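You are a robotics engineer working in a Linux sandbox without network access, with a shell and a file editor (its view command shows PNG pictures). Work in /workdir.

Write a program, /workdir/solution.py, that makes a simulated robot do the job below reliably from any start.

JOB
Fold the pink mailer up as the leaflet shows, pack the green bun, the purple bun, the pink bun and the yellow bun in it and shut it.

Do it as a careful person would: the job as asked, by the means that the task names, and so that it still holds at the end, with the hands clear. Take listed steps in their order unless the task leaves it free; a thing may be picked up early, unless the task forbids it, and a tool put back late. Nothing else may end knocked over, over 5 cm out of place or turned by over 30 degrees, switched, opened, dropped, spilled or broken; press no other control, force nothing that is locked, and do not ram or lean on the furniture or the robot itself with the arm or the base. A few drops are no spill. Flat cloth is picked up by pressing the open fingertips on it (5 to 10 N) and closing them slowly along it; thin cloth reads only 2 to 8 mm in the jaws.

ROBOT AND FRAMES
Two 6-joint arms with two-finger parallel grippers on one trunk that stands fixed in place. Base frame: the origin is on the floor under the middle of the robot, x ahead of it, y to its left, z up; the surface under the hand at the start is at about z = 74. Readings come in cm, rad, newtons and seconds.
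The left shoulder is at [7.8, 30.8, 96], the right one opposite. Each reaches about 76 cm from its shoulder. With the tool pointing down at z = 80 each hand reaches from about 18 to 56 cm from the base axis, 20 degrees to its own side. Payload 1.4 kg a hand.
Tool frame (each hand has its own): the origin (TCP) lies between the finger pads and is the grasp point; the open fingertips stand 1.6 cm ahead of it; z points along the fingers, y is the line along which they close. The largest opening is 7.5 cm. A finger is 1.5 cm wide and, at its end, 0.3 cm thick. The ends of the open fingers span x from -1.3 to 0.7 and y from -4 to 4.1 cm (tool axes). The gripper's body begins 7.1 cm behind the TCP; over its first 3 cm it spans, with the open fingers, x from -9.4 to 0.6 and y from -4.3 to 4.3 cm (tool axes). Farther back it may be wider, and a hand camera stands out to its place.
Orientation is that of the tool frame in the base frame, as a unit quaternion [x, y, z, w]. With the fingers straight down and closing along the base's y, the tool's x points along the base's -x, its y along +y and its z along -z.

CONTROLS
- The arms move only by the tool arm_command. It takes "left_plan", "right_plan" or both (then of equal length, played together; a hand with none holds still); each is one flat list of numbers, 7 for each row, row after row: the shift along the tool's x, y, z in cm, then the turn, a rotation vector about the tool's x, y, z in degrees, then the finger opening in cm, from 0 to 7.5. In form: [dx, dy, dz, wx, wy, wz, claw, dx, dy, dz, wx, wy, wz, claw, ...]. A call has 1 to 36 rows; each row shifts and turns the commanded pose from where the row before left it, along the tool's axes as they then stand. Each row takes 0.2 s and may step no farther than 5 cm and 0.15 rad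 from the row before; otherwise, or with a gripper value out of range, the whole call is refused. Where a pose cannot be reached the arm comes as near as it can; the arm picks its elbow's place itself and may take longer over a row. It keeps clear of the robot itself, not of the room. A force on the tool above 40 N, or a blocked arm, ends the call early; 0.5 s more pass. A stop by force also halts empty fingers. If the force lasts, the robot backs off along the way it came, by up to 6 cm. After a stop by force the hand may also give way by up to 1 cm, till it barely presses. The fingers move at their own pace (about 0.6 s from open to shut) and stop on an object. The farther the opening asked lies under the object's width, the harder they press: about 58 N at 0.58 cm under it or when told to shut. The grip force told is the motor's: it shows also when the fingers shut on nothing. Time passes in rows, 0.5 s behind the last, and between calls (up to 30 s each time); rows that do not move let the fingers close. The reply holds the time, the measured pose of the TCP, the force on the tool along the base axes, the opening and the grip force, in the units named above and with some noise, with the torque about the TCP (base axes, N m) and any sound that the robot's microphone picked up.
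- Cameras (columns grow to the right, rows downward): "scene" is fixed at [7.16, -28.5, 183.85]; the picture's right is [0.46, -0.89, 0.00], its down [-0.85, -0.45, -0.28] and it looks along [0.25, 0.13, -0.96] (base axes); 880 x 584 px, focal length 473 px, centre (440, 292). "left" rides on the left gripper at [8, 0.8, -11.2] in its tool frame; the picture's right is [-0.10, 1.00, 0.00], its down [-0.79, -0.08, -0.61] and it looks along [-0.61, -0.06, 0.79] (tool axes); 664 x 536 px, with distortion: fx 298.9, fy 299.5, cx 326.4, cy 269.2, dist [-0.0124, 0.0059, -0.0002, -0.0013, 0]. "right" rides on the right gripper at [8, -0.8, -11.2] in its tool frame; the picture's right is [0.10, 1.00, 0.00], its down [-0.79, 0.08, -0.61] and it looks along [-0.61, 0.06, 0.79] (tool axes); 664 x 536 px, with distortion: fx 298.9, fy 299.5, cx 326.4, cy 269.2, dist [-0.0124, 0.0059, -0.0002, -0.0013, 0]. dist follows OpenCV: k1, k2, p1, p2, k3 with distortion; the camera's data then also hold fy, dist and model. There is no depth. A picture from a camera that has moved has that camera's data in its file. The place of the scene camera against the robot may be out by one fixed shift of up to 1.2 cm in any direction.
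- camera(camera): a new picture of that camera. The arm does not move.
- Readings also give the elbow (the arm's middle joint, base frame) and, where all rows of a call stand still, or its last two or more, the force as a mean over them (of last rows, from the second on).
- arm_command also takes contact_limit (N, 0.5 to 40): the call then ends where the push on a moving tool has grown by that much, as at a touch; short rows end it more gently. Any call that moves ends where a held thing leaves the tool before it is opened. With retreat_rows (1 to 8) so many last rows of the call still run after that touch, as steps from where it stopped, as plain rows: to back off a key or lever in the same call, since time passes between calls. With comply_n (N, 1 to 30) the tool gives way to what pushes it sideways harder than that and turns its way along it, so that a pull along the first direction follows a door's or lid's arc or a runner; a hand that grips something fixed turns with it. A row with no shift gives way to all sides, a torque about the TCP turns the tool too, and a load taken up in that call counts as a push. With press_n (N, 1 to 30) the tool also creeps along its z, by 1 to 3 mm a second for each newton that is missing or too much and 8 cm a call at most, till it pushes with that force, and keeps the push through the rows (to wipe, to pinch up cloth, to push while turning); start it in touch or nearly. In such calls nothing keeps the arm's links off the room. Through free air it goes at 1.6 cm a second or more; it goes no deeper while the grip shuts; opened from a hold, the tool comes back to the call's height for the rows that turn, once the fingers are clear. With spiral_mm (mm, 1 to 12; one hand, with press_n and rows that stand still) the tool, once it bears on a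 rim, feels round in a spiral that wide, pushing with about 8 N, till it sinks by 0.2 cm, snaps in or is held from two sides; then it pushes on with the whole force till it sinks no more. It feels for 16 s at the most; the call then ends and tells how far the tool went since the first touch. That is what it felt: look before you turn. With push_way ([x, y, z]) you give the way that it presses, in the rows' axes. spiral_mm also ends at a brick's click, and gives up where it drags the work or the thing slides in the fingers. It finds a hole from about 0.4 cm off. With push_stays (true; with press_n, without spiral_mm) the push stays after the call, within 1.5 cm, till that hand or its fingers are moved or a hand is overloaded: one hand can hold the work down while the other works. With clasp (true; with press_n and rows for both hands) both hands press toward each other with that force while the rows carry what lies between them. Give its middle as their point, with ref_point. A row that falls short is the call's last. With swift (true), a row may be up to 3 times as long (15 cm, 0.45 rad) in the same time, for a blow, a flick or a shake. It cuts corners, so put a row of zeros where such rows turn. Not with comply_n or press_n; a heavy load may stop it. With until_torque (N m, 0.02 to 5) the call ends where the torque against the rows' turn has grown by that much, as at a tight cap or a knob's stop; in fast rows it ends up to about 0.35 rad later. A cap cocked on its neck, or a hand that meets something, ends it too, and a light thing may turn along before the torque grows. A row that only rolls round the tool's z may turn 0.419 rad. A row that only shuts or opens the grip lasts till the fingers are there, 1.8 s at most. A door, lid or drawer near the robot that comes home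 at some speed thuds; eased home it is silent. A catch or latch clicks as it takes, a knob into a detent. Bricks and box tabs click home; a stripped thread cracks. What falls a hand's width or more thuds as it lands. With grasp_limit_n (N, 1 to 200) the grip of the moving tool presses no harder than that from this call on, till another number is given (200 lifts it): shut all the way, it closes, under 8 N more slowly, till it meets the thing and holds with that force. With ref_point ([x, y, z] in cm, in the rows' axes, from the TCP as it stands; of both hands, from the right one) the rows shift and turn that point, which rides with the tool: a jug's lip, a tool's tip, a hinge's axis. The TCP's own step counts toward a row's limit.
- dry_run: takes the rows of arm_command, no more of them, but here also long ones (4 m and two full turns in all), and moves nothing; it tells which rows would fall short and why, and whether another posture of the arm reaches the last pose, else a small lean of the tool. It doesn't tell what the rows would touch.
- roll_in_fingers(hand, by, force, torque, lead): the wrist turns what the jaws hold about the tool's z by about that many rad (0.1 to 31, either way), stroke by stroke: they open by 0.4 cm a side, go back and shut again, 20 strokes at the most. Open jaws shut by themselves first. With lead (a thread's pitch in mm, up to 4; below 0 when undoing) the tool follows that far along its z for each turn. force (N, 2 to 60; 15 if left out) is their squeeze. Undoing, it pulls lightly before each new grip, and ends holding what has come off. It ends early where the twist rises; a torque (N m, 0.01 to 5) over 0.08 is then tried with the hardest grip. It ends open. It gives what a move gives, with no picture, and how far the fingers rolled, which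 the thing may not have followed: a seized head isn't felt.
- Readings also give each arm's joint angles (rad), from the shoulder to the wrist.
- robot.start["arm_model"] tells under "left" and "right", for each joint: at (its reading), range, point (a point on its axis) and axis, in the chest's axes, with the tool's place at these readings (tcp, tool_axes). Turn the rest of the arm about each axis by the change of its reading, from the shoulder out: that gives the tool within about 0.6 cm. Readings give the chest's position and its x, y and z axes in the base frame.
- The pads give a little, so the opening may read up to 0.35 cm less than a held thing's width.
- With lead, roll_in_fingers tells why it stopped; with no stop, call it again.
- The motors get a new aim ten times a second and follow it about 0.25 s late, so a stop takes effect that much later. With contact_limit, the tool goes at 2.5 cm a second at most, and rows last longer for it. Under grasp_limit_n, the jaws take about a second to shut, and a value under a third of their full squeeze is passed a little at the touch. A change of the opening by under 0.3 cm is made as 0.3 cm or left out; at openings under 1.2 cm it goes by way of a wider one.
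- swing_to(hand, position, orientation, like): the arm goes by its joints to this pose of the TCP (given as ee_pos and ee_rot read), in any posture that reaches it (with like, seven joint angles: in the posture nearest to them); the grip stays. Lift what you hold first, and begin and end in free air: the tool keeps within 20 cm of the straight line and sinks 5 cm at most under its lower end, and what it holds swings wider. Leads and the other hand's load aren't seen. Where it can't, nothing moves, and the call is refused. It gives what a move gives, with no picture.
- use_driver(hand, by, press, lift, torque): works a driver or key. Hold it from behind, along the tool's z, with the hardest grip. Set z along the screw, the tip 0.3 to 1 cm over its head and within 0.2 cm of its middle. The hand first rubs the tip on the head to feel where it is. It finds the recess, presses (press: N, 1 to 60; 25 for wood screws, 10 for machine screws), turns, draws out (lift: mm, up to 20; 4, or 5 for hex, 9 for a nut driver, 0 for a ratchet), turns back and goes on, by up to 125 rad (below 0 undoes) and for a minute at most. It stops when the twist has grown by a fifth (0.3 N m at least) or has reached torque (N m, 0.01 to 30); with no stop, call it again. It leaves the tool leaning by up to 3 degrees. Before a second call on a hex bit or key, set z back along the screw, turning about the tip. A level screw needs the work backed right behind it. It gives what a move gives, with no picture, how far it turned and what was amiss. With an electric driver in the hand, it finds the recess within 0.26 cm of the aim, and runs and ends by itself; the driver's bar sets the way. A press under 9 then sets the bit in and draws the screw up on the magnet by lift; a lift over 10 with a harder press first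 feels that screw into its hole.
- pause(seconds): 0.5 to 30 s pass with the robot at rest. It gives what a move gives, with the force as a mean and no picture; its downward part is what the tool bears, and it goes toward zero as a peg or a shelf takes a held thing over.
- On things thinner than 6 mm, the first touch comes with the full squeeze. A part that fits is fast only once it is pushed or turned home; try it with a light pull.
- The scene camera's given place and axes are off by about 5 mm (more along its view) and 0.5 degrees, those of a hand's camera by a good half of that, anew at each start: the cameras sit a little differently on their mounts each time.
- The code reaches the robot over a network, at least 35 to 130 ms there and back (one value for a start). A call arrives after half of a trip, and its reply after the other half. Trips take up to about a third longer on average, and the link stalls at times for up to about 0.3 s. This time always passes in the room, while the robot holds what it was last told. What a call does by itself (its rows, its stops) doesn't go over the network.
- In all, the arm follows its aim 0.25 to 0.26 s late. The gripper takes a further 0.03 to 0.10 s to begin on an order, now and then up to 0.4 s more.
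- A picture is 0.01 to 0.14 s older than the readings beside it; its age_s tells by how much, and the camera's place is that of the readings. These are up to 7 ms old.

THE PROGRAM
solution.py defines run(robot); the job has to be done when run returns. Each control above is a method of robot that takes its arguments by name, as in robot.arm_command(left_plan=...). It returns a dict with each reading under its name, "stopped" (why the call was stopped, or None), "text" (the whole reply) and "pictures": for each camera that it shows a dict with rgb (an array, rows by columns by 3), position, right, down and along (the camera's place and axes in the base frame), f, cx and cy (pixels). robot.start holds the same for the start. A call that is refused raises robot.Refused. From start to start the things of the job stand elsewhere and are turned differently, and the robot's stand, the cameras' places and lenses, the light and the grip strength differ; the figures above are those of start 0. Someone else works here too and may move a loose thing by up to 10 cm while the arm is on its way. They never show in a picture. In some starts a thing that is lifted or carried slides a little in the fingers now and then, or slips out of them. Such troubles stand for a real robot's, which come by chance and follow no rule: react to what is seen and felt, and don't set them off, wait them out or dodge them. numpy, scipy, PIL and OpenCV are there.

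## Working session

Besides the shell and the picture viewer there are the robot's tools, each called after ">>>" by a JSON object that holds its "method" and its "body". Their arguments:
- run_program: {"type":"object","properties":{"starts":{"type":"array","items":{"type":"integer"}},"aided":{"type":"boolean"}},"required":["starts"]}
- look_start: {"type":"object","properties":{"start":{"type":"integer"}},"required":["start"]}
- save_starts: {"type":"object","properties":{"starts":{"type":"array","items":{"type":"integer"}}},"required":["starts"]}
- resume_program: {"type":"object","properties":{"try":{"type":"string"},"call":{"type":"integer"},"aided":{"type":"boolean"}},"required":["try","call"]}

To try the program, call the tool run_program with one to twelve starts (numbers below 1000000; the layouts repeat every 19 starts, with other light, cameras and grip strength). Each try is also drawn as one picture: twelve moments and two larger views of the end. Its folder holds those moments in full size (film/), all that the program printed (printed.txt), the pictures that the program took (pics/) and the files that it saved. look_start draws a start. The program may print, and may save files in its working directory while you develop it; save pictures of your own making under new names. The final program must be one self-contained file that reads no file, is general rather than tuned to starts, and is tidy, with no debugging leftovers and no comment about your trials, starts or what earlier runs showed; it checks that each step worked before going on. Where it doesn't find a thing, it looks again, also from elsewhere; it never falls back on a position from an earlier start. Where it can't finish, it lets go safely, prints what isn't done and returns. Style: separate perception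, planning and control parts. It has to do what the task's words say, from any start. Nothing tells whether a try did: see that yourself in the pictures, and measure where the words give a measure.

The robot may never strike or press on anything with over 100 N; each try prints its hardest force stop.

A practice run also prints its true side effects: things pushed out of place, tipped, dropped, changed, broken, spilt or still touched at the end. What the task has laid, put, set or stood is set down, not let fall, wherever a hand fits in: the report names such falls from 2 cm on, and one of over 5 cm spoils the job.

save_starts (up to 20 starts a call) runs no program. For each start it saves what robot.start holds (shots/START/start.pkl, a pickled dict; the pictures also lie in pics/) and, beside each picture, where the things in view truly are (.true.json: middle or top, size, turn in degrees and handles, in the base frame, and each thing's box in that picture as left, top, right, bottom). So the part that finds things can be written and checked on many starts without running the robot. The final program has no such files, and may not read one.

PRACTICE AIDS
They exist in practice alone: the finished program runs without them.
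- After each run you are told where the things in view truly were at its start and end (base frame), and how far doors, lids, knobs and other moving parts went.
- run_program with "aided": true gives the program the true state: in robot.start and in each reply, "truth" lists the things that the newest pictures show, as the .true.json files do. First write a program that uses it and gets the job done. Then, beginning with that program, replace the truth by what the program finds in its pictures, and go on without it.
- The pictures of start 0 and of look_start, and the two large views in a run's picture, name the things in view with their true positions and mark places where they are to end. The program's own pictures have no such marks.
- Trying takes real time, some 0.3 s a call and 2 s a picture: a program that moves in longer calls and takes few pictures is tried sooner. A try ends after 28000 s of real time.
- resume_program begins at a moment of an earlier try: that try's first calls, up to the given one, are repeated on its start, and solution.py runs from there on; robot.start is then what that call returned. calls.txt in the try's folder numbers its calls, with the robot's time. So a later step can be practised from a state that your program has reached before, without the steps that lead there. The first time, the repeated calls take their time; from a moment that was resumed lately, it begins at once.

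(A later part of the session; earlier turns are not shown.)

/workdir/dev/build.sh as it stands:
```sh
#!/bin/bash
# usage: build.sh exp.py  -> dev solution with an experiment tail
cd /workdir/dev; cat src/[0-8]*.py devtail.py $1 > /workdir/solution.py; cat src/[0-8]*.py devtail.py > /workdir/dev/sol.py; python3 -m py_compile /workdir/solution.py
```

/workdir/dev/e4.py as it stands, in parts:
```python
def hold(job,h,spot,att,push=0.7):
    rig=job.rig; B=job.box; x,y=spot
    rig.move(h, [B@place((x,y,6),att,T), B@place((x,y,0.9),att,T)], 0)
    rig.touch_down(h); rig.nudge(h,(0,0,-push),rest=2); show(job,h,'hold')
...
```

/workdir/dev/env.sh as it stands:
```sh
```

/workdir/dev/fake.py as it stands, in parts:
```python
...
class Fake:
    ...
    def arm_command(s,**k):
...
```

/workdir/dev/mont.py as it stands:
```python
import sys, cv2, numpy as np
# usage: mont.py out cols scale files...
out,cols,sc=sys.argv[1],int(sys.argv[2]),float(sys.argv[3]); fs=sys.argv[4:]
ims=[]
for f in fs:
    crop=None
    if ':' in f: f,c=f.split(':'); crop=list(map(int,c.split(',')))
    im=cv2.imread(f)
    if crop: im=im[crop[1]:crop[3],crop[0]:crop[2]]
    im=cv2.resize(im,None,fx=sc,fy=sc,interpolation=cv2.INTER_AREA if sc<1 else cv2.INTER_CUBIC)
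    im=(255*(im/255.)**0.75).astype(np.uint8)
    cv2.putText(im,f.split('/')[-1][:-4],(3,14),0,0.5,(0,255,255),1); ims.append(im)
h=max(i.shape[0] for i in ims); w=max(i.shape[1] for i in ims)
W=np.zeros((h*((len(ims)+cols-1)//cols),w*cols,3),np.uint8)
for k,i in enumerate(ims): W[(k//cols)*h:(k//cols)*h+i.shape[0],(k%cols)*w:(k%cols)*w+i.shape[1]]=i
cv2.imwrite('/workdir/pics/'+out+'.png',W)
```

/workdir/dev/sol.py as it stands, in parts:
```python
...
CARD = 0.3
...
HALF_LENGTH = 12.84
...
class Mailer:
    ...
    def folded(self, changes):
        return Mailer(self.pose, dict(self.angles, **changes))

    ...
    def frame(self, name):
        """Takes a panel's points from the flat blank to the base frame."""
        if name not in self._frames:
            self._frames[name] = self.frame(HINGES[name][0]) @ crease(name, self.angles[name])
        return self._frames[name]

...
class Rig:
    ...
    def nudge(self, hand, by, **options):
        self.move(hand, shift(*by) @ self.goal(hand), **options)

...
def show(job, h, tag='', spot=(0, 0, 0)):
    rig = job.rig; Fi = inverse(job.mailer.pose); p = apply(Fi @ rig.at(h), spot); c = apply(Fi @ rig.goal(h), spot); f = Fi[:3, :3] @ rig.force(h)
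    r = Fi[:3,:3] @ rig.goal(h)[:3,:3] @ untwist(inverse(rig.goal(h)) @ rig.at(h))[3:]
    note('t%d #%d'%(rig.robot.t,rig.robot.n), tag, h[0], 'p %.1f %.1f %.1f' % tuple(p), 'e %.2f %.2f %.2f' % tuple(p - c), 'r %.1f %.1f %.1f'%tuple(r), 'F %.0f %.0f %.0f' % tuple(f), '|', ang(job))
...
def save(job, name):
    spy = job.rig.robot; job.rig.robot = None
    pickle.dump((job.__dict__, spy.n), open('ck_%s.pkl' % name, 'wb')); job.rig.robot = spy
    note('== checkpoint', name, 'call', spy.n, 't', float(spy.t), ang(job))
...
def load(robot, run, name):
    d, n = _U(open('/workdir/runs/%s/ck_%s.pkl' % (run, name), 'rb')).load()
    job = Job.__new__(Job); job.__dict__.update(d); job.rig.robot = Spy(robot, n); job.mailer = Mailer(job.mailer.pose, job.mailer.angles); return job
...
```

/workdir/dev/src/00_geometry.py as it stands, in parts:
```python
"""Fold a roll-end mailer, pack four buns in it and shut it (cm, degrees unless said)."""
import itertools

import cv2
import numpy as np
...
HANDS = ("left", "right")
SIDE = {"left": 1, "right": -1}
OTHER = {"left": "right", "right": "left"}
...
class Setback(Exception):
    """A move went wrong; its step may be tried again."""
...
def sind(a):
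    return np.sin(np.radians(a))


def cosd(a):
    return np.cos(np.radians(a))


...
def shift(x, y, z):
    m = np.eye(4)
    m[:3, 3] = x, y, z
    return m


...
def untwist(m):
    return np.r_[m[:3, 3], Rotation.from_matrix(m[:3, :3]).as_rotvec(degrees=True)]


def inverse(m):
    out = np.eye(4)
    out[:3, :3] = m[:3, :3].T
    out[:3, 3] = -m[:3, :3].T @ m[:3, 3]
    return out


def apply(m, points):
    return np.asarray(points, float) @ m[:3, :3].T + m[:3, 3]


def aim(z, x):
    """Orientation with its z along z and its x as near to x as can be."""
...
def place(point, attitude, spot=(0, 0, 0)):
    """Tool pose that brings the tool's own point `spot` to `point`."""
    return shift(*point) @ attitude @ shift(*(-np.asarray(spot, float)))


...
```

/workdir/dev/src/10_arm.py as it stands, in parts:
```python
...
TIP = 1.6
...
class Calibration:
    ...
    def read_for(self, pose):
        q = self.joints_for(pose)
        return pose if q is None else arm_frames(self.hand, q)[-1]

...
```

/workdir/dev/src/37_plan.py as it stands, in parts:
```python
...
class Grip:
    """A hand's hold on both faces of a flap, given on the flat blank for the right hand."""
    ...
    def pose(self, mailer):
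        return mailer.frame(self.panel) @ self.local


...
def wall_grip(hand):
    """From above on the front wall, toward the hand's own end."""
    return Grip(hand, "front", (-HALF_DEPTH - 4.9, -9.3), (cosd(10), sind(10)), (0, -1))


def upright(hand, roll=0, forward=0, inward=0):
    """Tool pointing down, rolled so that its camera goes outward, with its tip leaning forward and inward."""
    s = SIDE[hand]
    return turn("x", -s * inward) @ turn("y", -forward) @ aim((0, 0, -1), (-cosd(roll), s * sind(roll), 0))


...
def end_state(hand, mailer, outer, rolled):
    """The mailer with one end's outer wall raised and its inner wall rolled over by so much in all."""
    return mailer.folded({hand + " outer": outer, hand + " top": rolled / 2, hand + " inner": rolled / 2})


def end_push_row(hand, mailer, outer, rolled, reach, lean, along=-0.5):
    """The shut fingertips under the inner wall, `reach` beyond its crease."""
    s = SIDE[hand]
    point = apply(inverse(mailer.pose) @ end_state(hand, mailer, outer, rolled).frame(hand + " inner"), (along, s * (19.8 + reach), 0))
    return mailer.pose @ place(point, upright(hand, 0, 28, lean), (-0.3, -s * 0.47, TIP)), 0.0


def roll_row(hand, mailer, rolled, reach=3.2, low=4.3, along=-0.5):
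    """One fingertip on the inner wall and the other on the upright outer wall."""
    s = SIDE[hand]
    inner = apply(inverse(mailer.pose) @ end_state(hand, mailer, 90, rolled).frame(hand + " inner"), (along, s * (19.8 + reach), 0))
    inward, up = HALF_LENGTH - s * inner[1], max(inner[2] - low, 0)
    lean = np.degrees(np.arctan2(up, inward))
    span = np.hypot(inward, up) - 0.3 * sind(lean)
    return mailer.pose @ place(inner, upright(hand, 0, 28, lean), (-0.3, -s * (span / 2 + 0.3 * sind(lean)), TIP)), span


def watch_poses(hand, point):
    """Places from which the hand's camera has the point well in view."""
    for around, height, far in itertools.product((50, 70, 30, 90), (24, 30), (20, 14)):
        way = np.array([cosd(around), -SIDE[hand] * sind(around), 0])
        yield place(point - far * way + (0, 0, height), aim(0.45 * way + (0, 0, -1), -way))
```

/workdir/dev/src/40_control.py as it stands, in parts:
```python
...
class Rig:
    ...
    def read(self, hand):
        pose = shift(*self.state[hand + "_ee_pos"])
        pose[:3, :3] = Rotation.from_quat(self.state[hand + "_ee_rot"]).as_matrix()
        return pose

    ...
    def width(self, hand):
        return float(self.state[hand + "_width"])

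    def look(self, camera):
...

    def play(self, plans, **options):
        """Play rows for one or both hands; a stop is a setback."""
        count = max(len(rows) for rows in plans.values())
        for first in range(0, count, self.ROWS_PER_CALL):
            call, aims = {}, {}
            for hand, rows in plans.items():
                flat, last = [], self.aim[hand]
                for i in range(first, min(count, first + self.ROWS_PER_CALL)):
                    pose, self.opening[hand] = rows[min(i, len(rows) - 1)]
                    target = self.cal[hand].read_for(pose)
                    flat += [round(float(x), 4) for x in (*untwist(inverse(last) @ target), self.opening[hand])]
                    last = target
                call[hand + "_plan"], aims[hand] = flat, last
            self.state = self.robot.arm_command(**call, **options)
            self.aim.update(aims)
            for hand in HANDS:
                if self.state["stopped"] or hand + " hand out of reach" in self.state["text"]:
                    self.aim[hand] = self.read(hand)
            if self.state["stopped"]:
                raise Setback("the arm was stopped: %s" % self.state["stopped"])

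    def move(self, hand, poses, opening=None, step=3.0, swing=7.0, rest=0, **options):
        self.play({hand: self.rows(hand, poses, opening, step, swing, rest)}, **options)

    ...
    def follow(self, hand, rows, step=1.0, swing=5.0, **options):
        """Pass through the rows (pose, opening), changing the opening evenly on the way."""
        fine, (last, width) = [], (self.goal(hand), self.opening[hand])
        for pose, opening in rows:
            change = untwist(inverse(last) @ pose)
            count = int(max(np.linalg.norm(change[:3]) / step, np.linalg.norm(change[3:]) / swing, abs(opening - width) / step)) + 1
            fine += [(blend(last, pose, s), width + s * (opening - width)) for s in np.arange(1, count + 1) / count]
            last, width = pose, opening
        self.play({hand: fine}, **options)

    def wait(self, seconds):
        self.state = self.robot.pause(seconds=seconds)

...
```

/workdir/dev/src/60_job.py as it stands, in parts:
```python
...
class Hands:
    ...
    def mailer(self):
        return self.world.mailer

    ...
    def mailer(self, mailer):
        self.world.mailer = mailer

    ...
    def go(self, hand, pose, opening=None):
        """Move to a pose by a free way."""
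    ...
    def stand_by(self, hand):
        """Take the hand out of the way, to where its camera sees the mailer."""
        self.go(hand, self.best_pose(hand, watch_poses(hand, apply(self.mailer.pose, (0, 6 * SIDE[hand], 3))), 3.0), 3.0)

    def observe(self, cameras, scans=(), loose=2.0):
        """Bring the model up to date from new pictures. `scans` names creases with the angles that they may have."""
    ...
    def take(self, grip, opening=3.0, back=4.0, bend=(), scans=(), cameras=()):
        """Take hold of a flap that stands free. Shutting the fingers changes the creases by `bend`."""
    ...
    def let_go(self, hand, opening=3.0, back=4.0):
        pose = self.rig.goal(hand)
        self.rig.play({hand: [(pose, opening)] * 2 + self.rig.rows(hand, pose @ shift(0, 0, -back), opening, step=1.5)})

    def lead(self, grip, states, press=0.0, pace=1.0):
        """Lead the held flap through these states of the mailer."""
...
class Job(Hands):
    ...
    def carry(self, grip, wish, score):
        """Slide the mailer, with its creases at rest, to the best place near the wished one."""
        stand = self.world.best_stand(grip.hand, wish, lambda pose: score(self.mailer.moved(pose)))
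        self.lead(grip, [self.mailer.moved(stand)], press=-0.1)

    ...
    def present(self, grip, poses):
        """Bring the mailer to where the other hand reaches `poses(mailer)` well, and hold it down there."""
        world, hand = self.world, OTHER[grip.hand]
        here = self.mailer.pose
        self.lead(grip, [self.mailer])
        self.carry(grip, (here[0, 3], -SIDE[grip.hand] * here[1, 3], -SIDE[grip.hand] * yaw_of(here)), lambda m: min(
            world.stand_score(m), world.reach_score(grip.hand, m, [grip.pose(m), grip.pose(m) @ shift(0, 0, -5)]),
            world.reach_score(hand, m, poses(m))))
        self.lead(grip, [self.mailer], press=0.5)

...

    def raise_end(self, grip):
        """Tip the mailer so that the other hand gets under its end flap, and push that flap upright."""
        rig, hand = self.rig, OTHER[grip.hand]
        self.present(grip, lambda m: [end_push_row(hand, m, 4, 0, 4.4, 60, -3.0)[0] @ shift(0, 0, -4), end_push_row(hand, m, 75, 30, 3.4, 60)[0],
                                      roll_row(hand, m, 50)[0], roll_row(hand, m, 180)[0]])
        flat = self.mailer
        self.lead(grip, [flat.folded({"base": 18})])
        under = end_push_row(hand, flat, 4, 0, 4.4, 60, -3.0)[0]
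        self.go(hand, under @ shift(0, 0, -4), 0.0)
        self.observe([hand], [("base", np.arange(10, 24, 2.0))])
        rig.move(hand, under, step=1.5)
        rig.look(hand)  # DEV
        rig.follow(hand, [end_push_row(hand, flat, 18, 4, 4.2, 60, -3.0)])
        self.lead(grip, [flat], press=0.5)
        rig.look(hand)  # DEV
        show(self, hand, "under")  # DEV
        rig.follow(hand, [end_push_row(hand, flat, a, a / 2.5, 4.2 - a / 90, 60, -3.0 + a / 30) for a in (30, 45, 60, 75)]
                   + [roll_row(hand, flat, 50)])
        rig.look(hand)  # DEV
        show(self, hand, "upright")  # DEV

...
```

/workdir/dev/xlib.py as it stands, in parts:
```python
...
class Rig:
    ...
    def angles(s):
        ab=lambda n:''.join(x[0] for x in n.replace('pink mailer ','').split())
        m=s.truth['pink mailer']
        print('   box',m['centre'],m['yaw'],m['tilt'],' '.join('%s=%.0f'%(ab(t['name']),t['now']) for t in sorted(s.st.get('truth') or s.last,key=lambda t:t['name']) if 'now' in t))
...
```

View /workdir/pics/m.png

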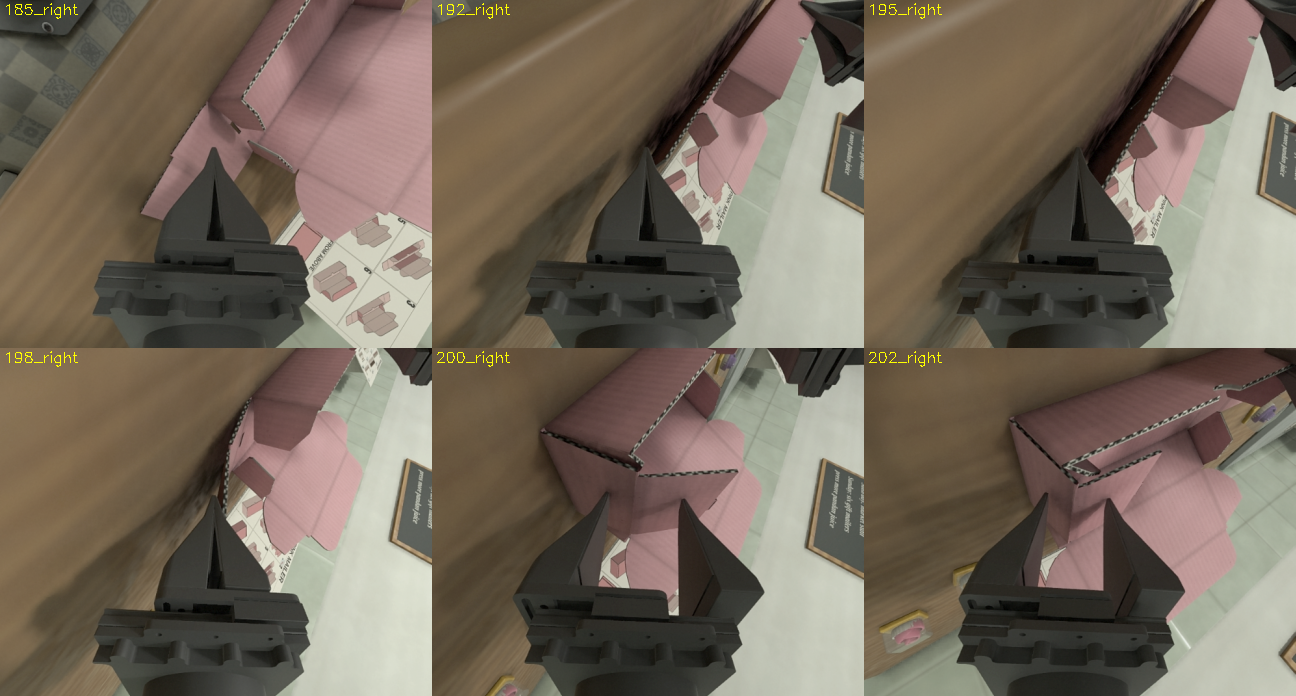

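View /workdir/pics/leaflet.png

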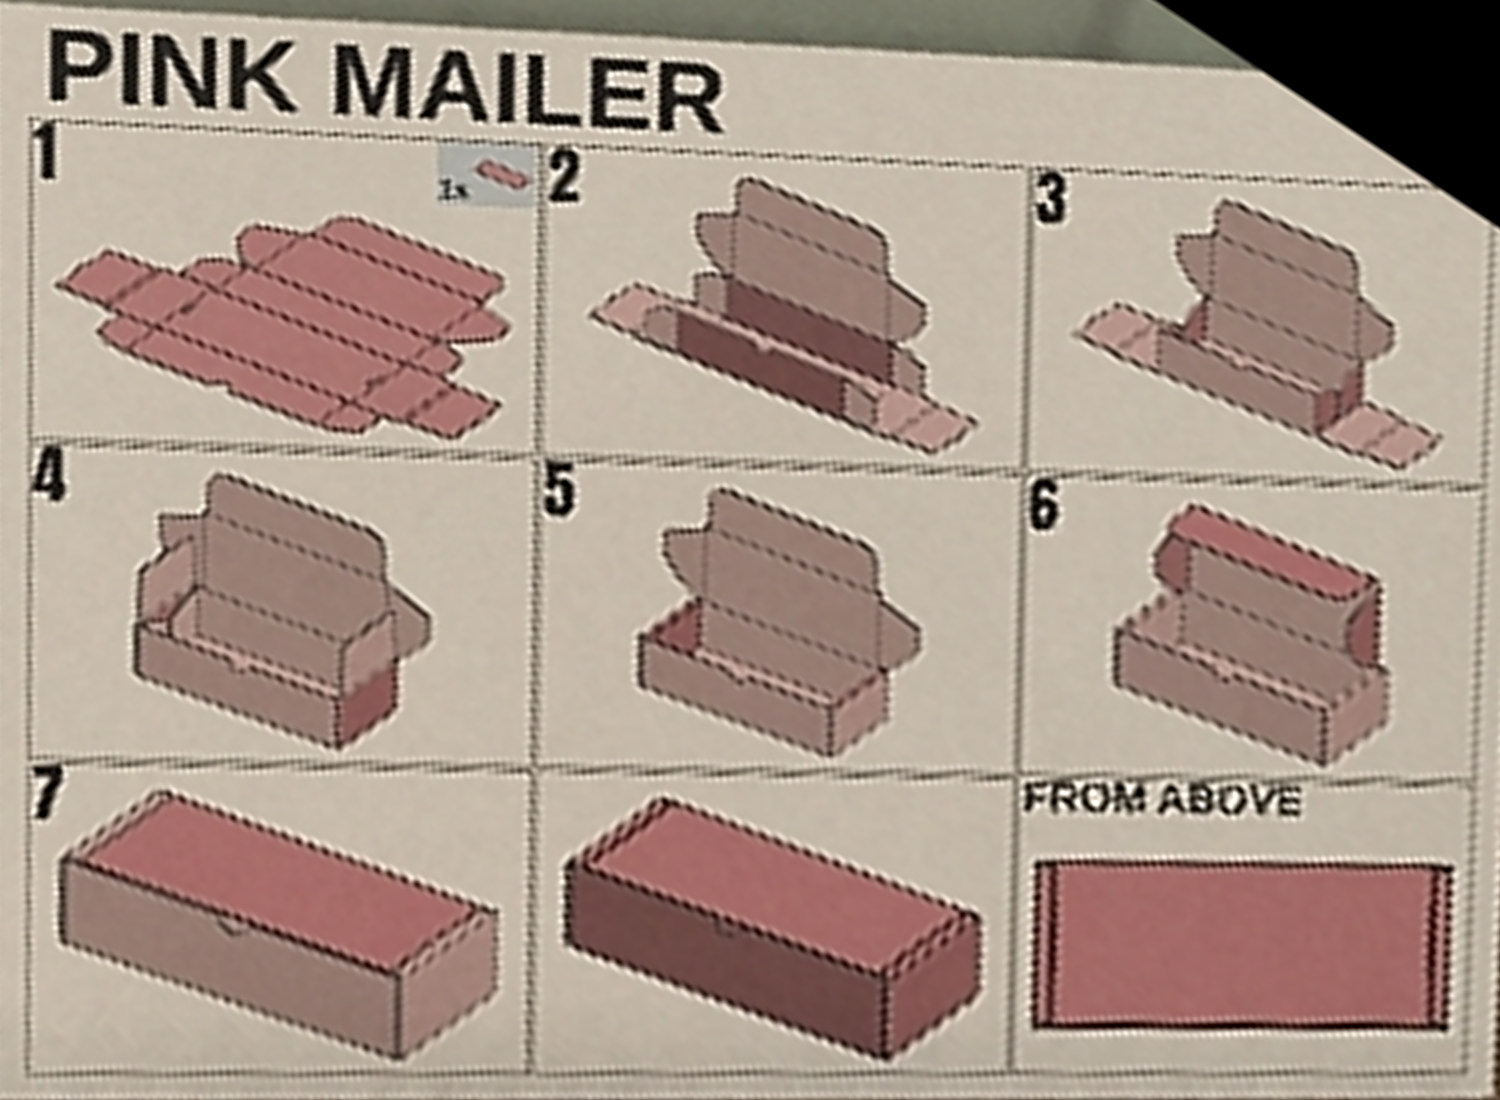

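```bash
cd /workdir/dev; . env.sh; python3 - <<'E'
import re
def sub(f,a,b):
    s=open(f).read(); assert s.count(a)==1,(f,a,s.count(a)); open(f,'w').write(s.replace(a,b))
P='src/37_plan.py'; C='src/40_control.py'; J='src/60_job.py'
s=open(P).read()
i=s.index('def roll_row'); j=s.index('def watch_poses')
s=s[:i]+'''def roll_row(hand, mailer, outer, rolled, reach, along=-0.5):
    """One fingertip on the inner wall, `reach` beyond its crease, and the other on the outer wall."""
    s = SIDE[hand]
    inner = apply(inverse(mailer.pose) @ end_state(hand, mailer, outer, rolled).frame(hand + " inner"), (along, s * (19.8 + reach), 0))
    low = min(4.3, inner[2])
    inward, up = HALF_LENGTH + CARD / 2 + low * cosd(outer) - s * inner[1], inner[2] - low
    lean = np.degrees(np.arctan2(up, inward))
    span = np.hypot(inward, up) - 0.4 * sind(lean)
    return mailer.pose @ place(inner, upright(hand, 0, 28, lean), (-0.3, -s * (span / 2 + 0.3 * sind(lean)), TIP)), span


'''+s[j:]
s=s.replace('''def upright(hand''','''def wing_grip(hand, slant=30):
    """From the side, slanting down, with the camera below."""
    return Grip(hand, hand + " wing", (17.4, -15.4), (-sind(slant), cosd(slant)), (-1, 0))


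def upright(hand''',1)
open(P,'w').write(s)
s=open(C).read()
i=s.index('    def play'); j=s.index('    def move')
s=s[:i]+'''    def play(self, plans, holding=True, **options):
        """Play rows for one or both hands. A stop is a setback, but not that of a hand that isn't meant to hold."""
        first, count = 0, max(len(rows) for rows in plans.values())
        while first < count:
            call, aims, end = {}, {}, min(count, first + self.ROWS_PER_CALL)
            for hand, rows in plans.items():
                flat, last = [], self.aim[hand]
                for i in range(first, end):
                    pose, self.opening[hand] = rows[min(i, len(rows) - 1)]
                    target = self.cal[hand].read_for(pose)
                    flat += [round(float(x), 4) for x in (*untwist(inverse(last) @ target), self.opening[hand])]
                    last = target
                call[hand + "_plan"], aims[hand] = flat, last
            self.state = self.robot.arm_command(**call, **options)
            self.aim.update(aims)
            for hand in HANDS:
                if (self.state["stopped"] and hand in plans) or hand + " hand out of reach" in self.state["text"]:
                    self.aim[hand] = self.read(hand)
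            if self.state["stopped"]:
                row = re.search(r"stopped in row (\\d+).*left the tool", self.state["text"])
                if holding or not row:
                    raise Setback("the arm was stopped: %s" % self.state["stopped"])
                end = first + max(1, int(row.group(1)) - 1)
            first = end

'''+s[j:]
s=s.replace("self.play({hand: fine}, **options)","self.play({hand: fine}, holding=False, **options)")
open(C,'w').write(s)
sub('src/00_geometry.py','import itertools\n','import itertools\nimport re\n')
s=open(J).read()
i=s.index('    def raise_end')
s=s[:i]+'''    def straighten(self, hand):
        """Pull the back wall upright by the lid's wing."""
        grip = wing_grip(hand)
        self.take(grip)
        self.lead(grip, [self.mailer.folded({"back": 92, "lid": 3, grip.panel: 5})])
        self.rig.wait(3)
        self.lead(grip, [self.mailer.folded({"back": 87, "lid": 0, grip.panel: 2})])
        self.let_go(hand)
        self.observe([hand], [("back", np.arange(70, 93, 2.0))])

    def raise_end(self, grip):
        """Tip the mailer so that the other hand gets under its end flap, and push that flap upright."""
        rig, hand = self.rig, OTHER[grip.hand]
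        self.present(grip, lambda m: [end_push_row(hand, m, 4, 0, 4.4, 60, -3.0)[0] @ shift(0, 0, -4), end_push_row(hand, m, 80, 30, 4.4, 60)[0]])
        flat = self.mailer
        self.lead(grip, [flat.folded({"base": 18})])
        under = end_push_row(hand, flat, 4, 0, 4.4, 60, -3.0)[0]
        self.go(hand, under @ shift(0, 0, -4), 0.0)
        self.observe([hand], [("base", np.arange(10, 24, 2.0))])
        rig.move(hand, under, step=1.5)
        rig.follow(hand, [end_push_row(hand, flat, 18, 4, 4.4, 60, -3.0)])
        self.lead(grip, [flat], press=0.5)
        show(self, hand, "under")  # DEV
        rig.follow(hand, [end_push_row(hand, flat, a, a / 3, 4.4, 60, -3.0 + a / 32) for a in (30, 45, 60, 80)])
        rig.look(hand)  # DEV
        show(self, hand, "upright")  # DEV
        rows = [end_push_row(hand, flat, a, a / 4, 4.4, 60) for a in (60, 38)]
        rig.follow(hand, rows + [(rows[-1][0] @ shift(0, 0, -4), 0.0)], step=1.5)
        self.mailer = end_state(hand, flat, 42, 10)
        self.observe([hand], [(hand + " outer", np.arange(20, 62, 3.0))])

    def roll_end(self, grip):
        rig, hand = self.rig, OTHER[grip.hand]
        self.present(grip, lambda m: [end_push_row(hand, m, 35, 10, 4.4, 60)[0] @ shift(0, 0, -4), roll_row(hand, m, 84, 55, 4.4)[0], roll_row(hand, m, 90, 180, 3.2)[0]])
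        outer = self.mailer.angles[hand + " outer"] - 8
        self.go(hand, end_push_row(hand, self.mailer, outer, 10, 4.4, 60)[0] @ shift(0, 0, -3), 0.0)
        self.observe([hand])
        rig.follow(hand, [end_push_row(hand, self.mailer, a, a / 3, 4.4, 60) for a in np.linspace(outer, 78, 4)])
        for path in (((82, 40, 4.4), (84, 55, 4.4)), ((85, 75, 4.3), (85, 95, 4.1)), ((85, 110, 3.9), (85, 125, 3.7)), ((86, 140, 3.5), (87, 155, 3.4)), ((88, 170, 3.2),)):
            rig.follow(hand, [roll_row(hand, self.mailer, *a) for a in path], step=0.7, grasp_limit_n=30)
            rig.look(hand)  # DEV
            show(self, hand, "rolled %d w %.2f g %.1f" % (path[-1][1], rig.width(hand), rig.state[hand + "_grasp_force"]))  # DEV
        rig.follow(hand, [(roll_row(hand, self.mailer, 90, 180, 3.2)[0], 0.0)], grasp_limit_n=30)
        rig.look(hand)  # DEV
        show(self, hand, "squeezed w %.2f" % rig.width(hand))  # DEV
'''
s=s.replace('''        self.lead(grip, [self.mailer])
        self.carry(grip, (here''','''        self.lead(grip, [self.mailer.folded({"front": 88})])
        self.carry(grip, (here''')
open(J,'w').write(s)
E
cat > x1.py <<'E'
@guarded
def run(robot):
    job=load(robot,'033_start10','ears2'); g=wall_grip('left')
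    job.raise_end(g); job.stand_by('right')
    job.present(g, lambda m:[wing_grip('right').pose(m)@shift(0,0,-4), wing_grip('right').pose(m.folded({'back':92}))])
    job.straighten('right'); job.stand_by('right'); save(job,'straight')
    job.roll_end(g); save(job,'roll1')
    job.let_go('right',3.5,6); job.stand_by('right'); job.rig.look('right'); show(job,'right')
E
./build.sh x1.py
```

```text
(no output)
```

>>> {"method": "resume_program", "body": {"try": "033_start10", "call": 148, "aided": true}}

```text
start 10: the program ran to its end; ended at 369 s after 48 calls; force stops 0; side effects: bun mailer front is still touched; picture: runs/034_start10/film.png
truly, at the start (base frame, cm): pink mailer middle [41.0, 1.7, 74.1], turned -106.0 degrees; green bun middle [75.7, 27.8, 76.0], turned 62.0 degrees; pink mailer inside top [41.4, 1.6, 74.3], turned -106.0 degrees; purple bun middle [49.6, 37.4, 76.0], turned -148.0 degrees; pink bun middle [64.3, -37.5, 76.0], turned -14.0 degrees; yellow bun middle [57.8, -24.8, 76.0], turned -115.0 degrees; pink mailer right front ear middle [29.1, -10.2, 74.1], turned to -0.0 degrees (shut 90.0, open 0.0); pink mailer right outer wall middle [36.6, -13.7, 74.1], turned to -0.0 degrees (shut 90.0, open 0.0); pink mailer right wall top middle [35.6, -17.0, 74.1], turned to -0.0 degrees (shut 90.0, open 0.0); pink mailer right inner wall middle [34.7, -20.3, 74.1], turned to -0.0 degrees (shut 90.0, open 0.0); pink mailer front wall middle [33.1, 4.0, 74.1], turned to 0.0 degrees (shut 90.0, open 0.0); pink mailer left front ear middle [37.3, 18.1, 74.1], turned to -0.0 degrees (shut 90.0, open 0.0); pink mailer right back ear middle [44.8, -14.7, 74.1], turned to 0.0 degrees (shut 90.0, open 0.0); pink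 mailer left outer wall middle [45.5, 17.1, 74.1], turned to -0.0 degrees (shut 90.0, open 0.0); pink mailer back wall middle [49.0, -0.6, 74.1], turned to -0.0 degrees (shut 90.0, open 0.0); pink mailer left wall top middle [46.4, 20.4, 74.1], turned to -0.0 degrees (shut 90.0, open 0.0)
truly, at the end (base frame, cm): pink mailer middle [41.2, 2.0, 74.2], turned -95.0 degrees; green bun middle [75.7, 27.8, 76.0], turned 62.0 degrees; pink mailer inside top [41.6, 2.0, 74.3], turned -95.0 degrees; purple bun middle [49.6, 37.4, 76.0], turned -148.0 degrees; pink bun middle [64.3, -37.5, 76.0], turned -14.0 degrees; yellow bun middle [57.8, -24.8, 76.0], turned -115.0 degrees; pink mailer left front ear middle [39.3, 14.7, 77.2], turned to 91.0 degrees (shut 90.0, open 0.0); pink mailer left back ear middle [45.7, 14.3, 77.5], turned to 86.6 degrees (shut 90.0, open 0.0); pink mailer left outer wall middle [42.6, 18.0, 74.2], turned to 0.5 degrees (shut 90.0, open 0.0); pink mailer front wall middle [36.0, 2.5, 77.3], turned to 87.6 degrees (shut 90.0, open 0.0); pink mailer left wall top middle [42.9, 21.5, 74.2], turned to 1.0 degrees (shut 90.0, open 0.0); pink mailer left lid wing middle [49.5, 15.4, 85.3], turned to 0.3 degrees (shut 90.0, open 0.0); pink mailer back wall middle [46.9, 1.6, 77.3], turned to 79.8 degrees (shut 90.0, open 0.0); pink mailer left inner wall middle [43.2, 24.8, 74.3], turned to 0.2 degrees (shut 90.0, open 0.0); pink mailer lid middle [48.3, 1.4, 85.3], turned to 0.5 degrees (shut 90.0, open 0.0); pink mailer tuck flap middle [49.6, 1.3, 93.0], turned to -0.1 degrees (shut 90.0, open 0.0)
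truly, parts that move: pink mailer right front ear turns from 90 (shut) to 0 (open) degrees: -0 at the start, -0.2 to 161 on the way, 89.4 at the end; pink mailer right outer wall turns from 90 (shut) to 0 (open) degrees: -0 at the start, -0 to 90.5 on the way, 61.8 at the end; pink mailer right wall top turns from 90 (shut) to 0 (open) degrees: -0 at the start, -0 to 68.4 on the way, 39.7 at the end; pink mailer right inner wall turns from 90 (shut) to 0 (open) degrees: -0 at the start, -0 to 111.6 on the way, 62.7 at the end; pink mailer front wall turns from 90 (shut) to 0 (open) degrees: 0 at the start, 0 to 89 on the way, 87.6 at the end; pink mailer left front ear turns from 90 (shut) to 0 (open) degrees: -0 at the start, -1 to 156.8 on the way, 91 at the end; pink mailer right back ear turns from 90 (shut) to 0 (open) degrees: 0 at the start, 0 to 147.4 on the way, 86.3 at the end; pink mailer left outer wall turns from 90 (shut) to 0 (open) degrees: -0 at the start, -0 to 0.5 on the way, 0.5 at the end
```

```bash
cd /workdir; d=$(ls -d runs/* | tail -1); echo $d; grep -v '^cal' $d/log.txt | cut -c1-250; ls $d/pics | grep png | tr '\n' ' '
```

```text
runs/034_start10
t297 #149 led w 0.20 l p -5.4 9.3 5.1 e -0.10 -0.04 0.10 r 0.3 -0.8 0.2 F -1 1 1 | (40.2 -1.6 2 tilt1) bw=69.8 fw=85.9 lbe=86.7 lfe=91.0 lwt=1.0 rfe=94.2
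stand [38.75  0.93 -1.6 ] [38.75  0.93 -1.6 ] 1.50
t299 #150 led w 0.20 l p -5.4 9.3 5.2 e -0.08 -0.03 0.03 r 0.1 -0.8 0.2 F -0 0 0 | (40.2 -1.6 2 tilt1) bw=69.8 fw=85.9 lbe=86.7 lfe=91.0 lwt=1.0 rfe=94.2
t299 #151 led w 0.20 l p -5.4 9.3 4.9 e -0.08 -0.03 0.39 r 0.3 -0.6 0.3 F -2 -1 10 | (40.2 -1.6 2) bw=69.8 fw=86.9 lbe=86.7 lfe=91.0 lwt=1.0 rfe=94.2
t301 #152 led w 0.20 l p -3.3 9.3 8.0 e -0.08 -0.03 -0.02 r 0.4 -0.5 0.0 F -2 1 0 | (40.6 -1.6 1 tilt17) bw=69.9 fw=87.6 lbe=86.7 lfe=91.0 lwt=1.0 rfe=94.2
t304 #154 see r 40.11 -0.46 -0.8 moved [ 1.37  0.44 -2.45] share 0.45/154 b=17 f=86 b=69 lfe=91 lbe=86 rfe=95 rbe=86 | (40.6 -1.6 1 tilt17) bw=69.9 fw=87.6 lbe=86.7 lfe=91.0 lwt=1.0 riw=0.8 rwt=0.9
t309 #157 led w 0.20 l p -4.7 9.4 4.9 e 0.60 0.10 0.38 r 0.2 -2.0 -0.4 F 1 1 13 | (41.2 -1.4 1) fw=85.5 lbe=86.7 lfe=91.0 lwt=1.0 rbe=86.2 rfe=94.2 riw=6.5 row=13.4 rwt=7.2
t309 #157 under r p -3.9 -25.0 3.8 e 0.10 -0.11 -0.29 r -0.3 -0.4 -0.2 F 1 -1 -2 | (41.2 -1.4 1) fw=85.5 lbe=86.7 lfe=91.0 lwt=1.0 rbe=86.2 rfe=94.2 riw=6.5 row=13.4 rwt=7.2
t313 #159 upright r p -1.6 -14.3 11.4 e -0.11 -0.15 -0.08 r 0.1 0.1 0.0 F 0 -1 -0 | (41.2 -1.3 1) fw=85.3 lbe=86.7 lfe=91.0 rbe=88.4 rfe=94.2 riw=5.9 row=87.5 rwt=6.7
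t315 #161 see r 39.75 -1.00 1.5 moved [ 1.   -0.1  -0.06] share 0.54/122 f=87 b=70 lfe=91 lbe=86 rfe=95 rbe=85 ro=43 rt=4 ri=4 | (41.2 -1.3 1) fw=85.2 lbe=86.7 lfe=91.0 lwt=1.0 rfe=94.2 riw=1.4 row=40.8 rwt=1.4
best pose right 0 1.50
t320 #163 led w 0.20 l p -5.4 9.5 5.1 e -0.10 0.18 0.04 r 0.2 -0.7 0.1 F -1 0 0 | (41.2 -1.4 1) bw=70.1 fw=86.5 lbe=86.7 lfe=91.0 lwt=1.0 rfe=94.2
stand [39.75  1.   -1.53] [39.75 -3.    4.47] 1.50
t322 #164 led w 0.20 l p -5.3 9.3 5.0 e 0.00 -0.00 -0.10 r 0.2 -0.4 -0.0 F 1 -2 1 | (41.2 2.3 -5) bw=70.2 fw=87.3 lbe=86.7 lfe=91.0 lwt=1.0 rfe=94.2
t323 #165 led w 0.20 l p -5.4 9.3 4.9 e -0.04 0.03 0.39 r 0.3 -0.4 0.0 F 0 -3 15 | (41.2 2.3 -5) bw=70.2 fw=87.2 lbe=86.7 lfe=91.0 lwt=1.0 rfe=94.2
t326 #167 see r 39.57 2.54 -4.9 moved [-0.15 -0.47 -0.43] share 0.55/113 f=88 b=69 lfe=91 lbe=86 rfe=95 rbe=87 ro=40 rt=5 ri=5 | (41.2 2.3 -5) fw=87.2 lbe=86.7 lfe=91.0 lwt=1.0 rbe=86.3 riw=1.4 rwt=1.3
t330 #169 pinch 0.20 r p 9.4 -15.6 11.5 e -0.02 -0.15 -0.14 r -0.4 -0.0 0.1 F -1 -0 0 | (41.2 2.3 -5) fw=87.4 lbe=86.7 lfe=91.0 lwt=1.0 rbe=86.3 riw=1.4 row=40.6 rwt=1.3
t331 #170 led w 0.20 r p 4.2 -15.6 12.1 e 0.09 -0.20 -0.20 r -0.4 -0.5 -0.0 F 2 0 0 | (41.2 2.3 -5 tilt1) fw=87.8 lbe=86.7 lfe=91.0 rbe=87.7 rfe=94.2 riw=1.4 rlw=5.1 row=40.3 rwt=1.3
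t336 #172 led w 0.20 r p 5.8 -15.6 12.4 e 0.14 -0.17 0.02 r -0.3 -0.7 -0.3 F -2 0 -0 | (41.2 2.3 -5 tilt2) fw=89.0 lbe=86.7 lfe=91.0 lwt=1.0 rbe=86.3 riw=1.3 rlw=2.3 row=40.3 rwt=1.3
t338 #174 see r 39.88 2.47 -4.6 moved [ 0.31 -0.04  0.3 ] share 0.48/100 f=86 b=80 lfe=91 lbe=86 rfe=95 rbe=87 rw=3 ro=39 rt=5 ri=6 | (41.2 2.3 -5) fw=87.2 lbe=86.7 lfe=91.0 lwt=1.0 rbe=86.3 riw=1.3 rlw=1.5 row=40.3 rwt=1.3
best pose right 0 1.50
== checkpoint straight call 175 t 341.30 (41.2 2.3 -5) bw=80.7 fw=87.2 lbe=86.7 lfe=91.0 lwt=1.0
t342 #176 led w 0.20 l p -5.5 9.5 5.0 e -0.18 0.19 -0.04 r 0.1 -0.3 -0.2 F -1 1 1 | (41.2 2.2 -5) bw=80.0 fw=87.4 lbe=86.7 lfe=91.0 lwt=1.0
stand [39.88 -2.47  4.59] [39.88 -2.47  4.59] 1.50
t343 #177 led w 0.20 l p -5.5 9.4 5.0 e -0.19 0.08 -0.10 r 0.1 -0.3 -0.2 F -1 1 1 | (41.2 2.1 -5) bw=79.6 fw=87.3 lbe=86.7 lfe=91.0 lwt=1.0
t344 #178 led w 0.20 l p -5.5 9.4 4.9 e -0.18 0.11 0.37 r 0.3 0.0 -0.2 F -2 2 11 | (41.2 2.1 -5) bw=79.5 fw=87.7 lbe=86.7 lfe=91.0 lwt=1.0
t347 #180 see r 39.76 2.32 -4.7 moved [-0.11 -0.16 -0.12] share 0.60/108 f=90 b=79 lfe=91 lbe=86 rfe=96 rbe=87 ro=39 rt=6 ri=6 | (41.2 2.1 -5) fw=87.7 lbe=86.7 lfe=91.0 lwt=1.0 rfe=94.2 riw=1.3 row=40.2 rwt=1.3
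t354 #183 rolled 55 w 6.26 g 0.3 r p -1.4 -12.9 7.9 e 0.14 -0.03 0.20 r 0.8 -0.5 0.1 F 0 -2 -0 | (41.2 2.0 -5) fw=87.7 lbe=86.6 lfe=91.0 rbe=90.8 rfe=94.2 riw=13.4 rlw=1.4 row=90.5 rwt=30.8
t357 #185 rolled 95 w 5.00 g 0.1 r p -1.4 -11.8 7.0 e 0.16 -0.01 0.28 r 1.0 -0.5 -0.2 F -1 -2 2 | (41.2 2.1 -5) fw=87.6 lbe=86.6 lfe=91.0 rbe=90.9 rfe=94.2 riw=26.6 rlw=1.4 row=90.5 rwt=62.6
t359 #187 rolled 125 w 3.91 g 0.1 r p -1.3 -11.6 6.3 e 0.25 0.15 0.40 r 1.2 -0.7 -0.1 F -0 1 3 | (41.2 2.1 -5) fw=87.6 lbe=86.6 lfe=91.0 rbe=90.8 rfe=94.2 riw=58.3 rlw=1.4 row=90.4 rwt=63.7
t361 #189 rolled 155 w 2.38 g 0.5 r p -1.1 -11.9 5.3 e 0.39 0.11 0.31 r 0.4 -0.8 -0.2 F -0 -1 2 | (41.2 2.1 -5) fw=87.6 lbe=86.6 lfe=91.0 rbe=89.4 rfe=94.2 riw=90.5 rlw=1.4 row=89.7 rwt=64.6
t362 #191 rolled 170 w 1.46 g 1.7 r p -1.2 -12.4 4.9 e 0.34 -0.01 0.19 r 0.1 -1.0 -0.2 F -1 -0 2 | (41.2 2.1 -5) fw=87.6 lbe=86.6 lfe=91.0 rbe=89.3 rfe=89.8 riw=103.4 rlw=1.4 row=89.4 rwt=68.1
t364 #193 squeezed w 0.88 r p -1.2 -12.6 4.9 e 0.32 -0.04 0.35 r -0.1 -1.1 -0.3 F 0 -1 9 | (41.2 2.1 -5) fw=87.6 lbe=86.6 lfe=91.0 rbe=89.7 rfe=89.5 riw=111.6 rlw=1.4 row=90.0 rwt=68.4
== checkpoint roll1 call 193 t 364.00 (41.2 2.1 -5) fw=87.6 lbe=86.6 lfe=91.0 rbe=89.7 rfe=89.5 riw=111.6 rlw=1.4 row=90.0 rwt=68.4
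best pose right 0 1.50
t368 #196  r p -11.5 -22.4 26.9 e 0.05 -0.03 -0.14 r 0.2 -0.4 -0.2 F 0 0 0 | (41.2 2.0 -5) bw=79.8 fw=87.6 lbe=86.6 lfe=91.0 lwt=1.0
194_right.png 200_right.png 202_right.png 209_right.png 216_right.png 223_right.png 226_right.png 228_right.png 231_right.png 233_right.png 235_right.png 237_right.png 240_right.png 
```

```bash
cd /workdir/dev; . env.sh; cat > x1.py <<'E'
@guarded
def run(robot):
    job=load(robot,'034_start10','roll1'); g=wall_grip('left'); rig=job.rig
    rig.look('left'); show(job,'right','start')
    for i in range(5):
        rig.nudge('right',(0,0,-0.25),rest=1,holding=False); show(job,'right','down w %.2f g %.1f'%(rig.width('right'),rig.state['right_grasp_force']))
        rig.look('right'); show(job,'right')
    rig.look('left'); show(job,'right','end')
    rig.nudge('right',(0,0,0.9),holding=False)
    job.let_go('right',3.5,6); job.stand_by('right'); job.rig.look('right'); show(job,'right')
E
./build.sh x1.py
```

```text
(no output)
```

>>> {"method": "resume_program", "body": {"try": "034_start10", "call": 193, "aided": true}}

```text
start 10: the program ran to its end; ended at 375 s after 16 calls; force stops 0; side effects: bun mailer front is still touched; picture: runs/035_start10/film.png
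truly, at the start (base frame, cm): pink mailer middle [41.0, 1.7, 74.1], turned -106.0 degrees; green bun middle [75.7, 27.8, 76.0], turned 62.0 degrees; pink mailer inside top [41.4, 1.6, 74.3], turned -106.0 degrees; purple bun middle [49.6, 37.4, 76.0], turned -148.0 degrees; pink bun middle [64.3, -37.5, 76.0], turned -14.0 degrees; yellow bun middle [57.8, -24.8, 76.0], turned -115.0 degrees; pink mailer right front ear middle [29.1, -10.2, 74.1], turned to -0.0 degrees (shut 90.0, open 0.0); pink mailer right outer wall middle [36.6, -13.7, 74.1], turned to -0.0 degrees (shut 90.0, open 0.0); pink mailer right wall top middle [35.6, -17.0, 74.1], turned to -0.0 degrees (shut 90.0, open 0.0); pink mailer right inner wall middle [34.7, -20.3, 74.1], turned to -0.0 degrees (shut 90.0, open 0.0); pink mailer front wall middle [33.1, 4.0, 74.1], turned to 0.0 degrees (shut 90.0, open 0.0); pink mailer left front ear middle [37.3, 18.1, 74.1], turned to -0.0 degrees (shut 90.0, open 0.0); pink mailer right back ear middle [44.8, -14.7, 74.1], turned to 0.0 degrees (shut 90.0, open 0.0); pink mailer left outer wall middle [45.5, 17.1, 74.1], turned to -0.0 degrees (shut 90.0, open 0.0); pink mailer back wall middle [49.0, -0.6, 74.1], turned to -0.0 degrees (shut 90.0, open 0.0); pink mailer left wall top middle [46.4, 20.4, 74.1], turned to -0.0 degrees (shut 90.0, open 0.0)
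truly, at the end (base frame, cm): pink mailer middle [41.3, 2.1, 74.2], turned -95.0 degrees; green bun middle [75.7, 27.8, 76.0], turned 62.0 degrees; pink mailer inside top [41.7, 2.0, 74.3], turned -95.0 degrees; purple bun middle [49.6, 37.4, 76.0], turned -148.0 degrees; pink bun middle [64.3, -37.5, 76.0], turned -14.0 degrees; yellow bun middle [57.8, -24.8, 76.0], turned -115.0 degrees; pink mailer left front ear middle [39.3, 14.7, 77.2], turned to 91.0 degrees (shut 90.0, open 0.0); pink mailer left back ear middle [45.7, 14.3, 77.5], turned to 86.6 degrees (shut 90.0, open 0.0); pink mailer left outer wall middle [42.6, 18.0, 74.2], turned to 0.5 degrees (shut 90.0, open 0.0); pink mailer front wall middle [36.0, 2.5, 77.3], turned to 87.5 degrees (shut 90.0, open 0.0); pink mailer left wall top middle [42.9, 21.5, 74.2], turned to 1.0 degrees (shut 90.0, open 0.0); pink mailer left lid wing middle [49.4, 15.4, 85.3], turned to 0.3 degrees (shut 90.0, open 0.0); pink mailer back wall middle [46.9, 1.6, 77.3], turned to 80.1 degrees (shut 90.0, open 0.0); pink mailer left inner wall middle [43.2, 24.9, 74.3], turned to 0.2 degrees (shut 90.0, open 0.0); pink mailer lid middle [48.3, 1.5, 85.3], turned to 0.5 degrees (shut 90.0, open 0.0); pink mailer tuck flap middle [49.5, 1.4, 93.0], turned to -0.1 degrees (shut 90.0, open 0.0)
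truly, parts that move: pink mailer right front ear turns from 90 (shut) to 0 (open) degrees: -0 at the start, -0 to 94.3 on the way, 89.4 at the end; pink mailer right outer wall turns from 90 (shut) to 0 (open) degrees: -0 at the start, -0 to 90.5 on the way, 60.6 at the end; pink mailer right wall top turns from 90 (shut) to 0 (open) degrees: -0 at the start, -0 to 68.4 on the way, 40.1 at the end; pink mailer right inner wall turns from 90 (shut) to 0 (open) degrees: -0 at the start, -0 to 111.9 on the way, 68.1 at the end; pink mailer front wall turns from 90 (shut) to 0 (open) degrees: 0 at the start, 0 to 89 on the way, 87.5 at the end; pink mailer left front ear turns from 90 (shut) to 0 (open) degrees: -0 at the start, -0 to 91 on the way, 91 at the end; pink mailer right back ear turns from 90 (shut) to 0 (open) degrees: 0 at the start, 0 to 90.9 on the way, 86.3 at the end; pink mailer left outer wall turns from 90 (shut) to 0 (open) degrees: -0 at the start, -0 to 0.5 on the way, 0.5 at the end
```

```bash
cd /workdir; d=$(ls -d runs/* | tail -1); echo $d; grep -v '^cal' $d/log.txt | cut -c1-250; ls $d/pics | grep png | tr '\n' ' '
```

```text
runs/035_start10
t364 #194 start r p -1.2 -12.6 4.9 e 0.32 -0.04 0.35 r -0.1 -1.1 -0.3 F 0 -1 9 | (41.2 2.1 -5) fw=87.6 lbe=86.6 lfe=91.0 rbe=89.6 rfe=89.5 riw=111.6 rlw=1.4 row=90.0 rwt=68.4
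t365 #195 down w 0.85 g 37.6 r p -1.2 -12.6 4.8 e 0.32 -0.06 0.54 r -0.1 -1.1 -0.2 F -2 -1 12 | (41.2 2.1 -5) fw=87.6 lbe=86.6 lfe=91.0 rbe=89.6 rfe=89.6 riw=111.7 rlw=1.4 row=90.1 rwt=68.3
t365 #196  r p -1.2 -12.6 4.8 e 0.32 -0.06 0.54 r -0.1 -1.1 -0.2 F -2 -1 12 | (41.2 2.1 -5) fw=87.6 lbe=86.6 lfe=91.0 rbe=89.6 rfe=89.6 riw=111.7 rlw=1.4 row=90.1 rwt=68.3
t366 #197 down w 0.85 g 37.7 r p -1.2 -12.6 4.7 e 0.29 -0.07 0.70 r -0.3 -1.0 -0.1 F -5 -2 19 | (41.2 2.1 -5) fw=87.5 lbe=86.6 lfe=91.0 rbe=89.7 rfe=89.7 riw=111.8 rlw=1.4 row=90.2 rwt=68.2
t366 #198  r p -1.2 -12.6 4.7 e 0.29 -0.07 0.70 r -0.3 -1.0 -0.1 F -5 -2 19 | (41.2 2.1 -5) fw=87.5 lbe=86.6 lfe=91.0 rbe=89.7 rfe=89.7 riw=111.8 rlw=1.4 row=90.2 rwt=68.1
t367 #199 down w 0.85 g 37.7 r p -1.2 -12.7 4.7 e 0.32 -0.14 0.88 r -0.4 -1.1 0.0 F -6 -3 25 | (41.2 2.1 -5) fw=87.5 lbe=86.6 lfe=91.0 rbe=89.9 rfe=89.8 riw=111.9 rlw=1.4 row=90.3 rwt=68.1
t367 #200  r p -1.2 -12.7 4.7 e 0.32 -0.14 0.88 r -0.4 -1.1 0.0 F -6 -3 25 | (41.2 2.1 -5) fw=87.5 lbe=86.6 lfe=91.0 rbe=89.9 rfe=89.8 riw=111.9 rlw=1.4 row=90.3 rwt=68.1
t368 #201 down w 0.85 g 37.6 r p -1.3 -12.8 4.3 e 0.23 -0.24 0.80 r -0.8 -1.1 0.1 F -7 -4 29 | (41.2 2.1 -5) fw=87.5 lbe=86.6 lfe=91.0 rbe=90.0 rfe=89.9 riw=111.8 rlw=1.4 row=90.4 rwt=68.1
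t368 #202  r p -1.3 -12.8 4.3 e 0.23 -0.24 0.80 r -0.8 -1.1 0.1 F -7 -4 29 | (41.2 2.1 -5) fw=87.5 lbe=86.6 lfe=91.0 rbe=90.0 rfe=89.9 riw=111.8 rlw=1.4 row=90.4 rwt=68.1
t370 #203 down w 0.85 g 37.7 r p -1.3 -12.8 4.2 e 0.23 -0.24 0.94 r -1.0 -1.3 0.0 F -11 -4 34 | (41.3 2.1 -5) fw=87.4 lbe=86.6 lfe=91.0 rbe=90.0 rfe=89.9 riw=111.7 rlw=1.4 row=90.4 rwt=68.2
t370 #204  r p -1.3 -12.8 4.2 e 0.23 -0.24 0.94 r -1.0 -1.3 0.0 F -11 -4 34 | (41.3 2.1 -5) fw=87.4 lbe=86.6 lfe=91.0 rbe=90.0 rfe=89.9 riw=111.7 rlw=1.4 row=90.4 rwt=68.3
t370 #205 end r p -1.3 -12.8 4.2 e 0.23 -0.24 0.94 r -1.0 -1.3 0.0 F -11 -4 34 | (41.3 2.1 -5) fw=87.4 lbe=86.6 lfe=91.0 rbe=90.0 rfe=89.9 riw=111.7 rlw=1.4 row=90.4 rwt=68.3
best pose right 0 1.50
t375 #209  r p -11.5 -22.7 26.9 e 0.02 -0.34 -0.07 r -0.2 0.1 -0.2 F 0 0 -1 | (41.3 2.1 -5) bw=80.1 fw=87.5 lbe=86.6 lfe=91.0 lwt=1.0
239_right.png 240_left.png 242_right.png 244_right.png 246_right.png 248_right.png 250_right.png 251_left.png 255_right.png 
```

```bash
cd /workdir/dev; . env.sh; R=../runs/035_start10/pics; Q=../runs/034_start10/pics; python3 mont.py m 2 1.0 $Q/231_right.png $Q/235_right.png $R/250_right.png $R/251_left.png
```

```text
(no output)
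```

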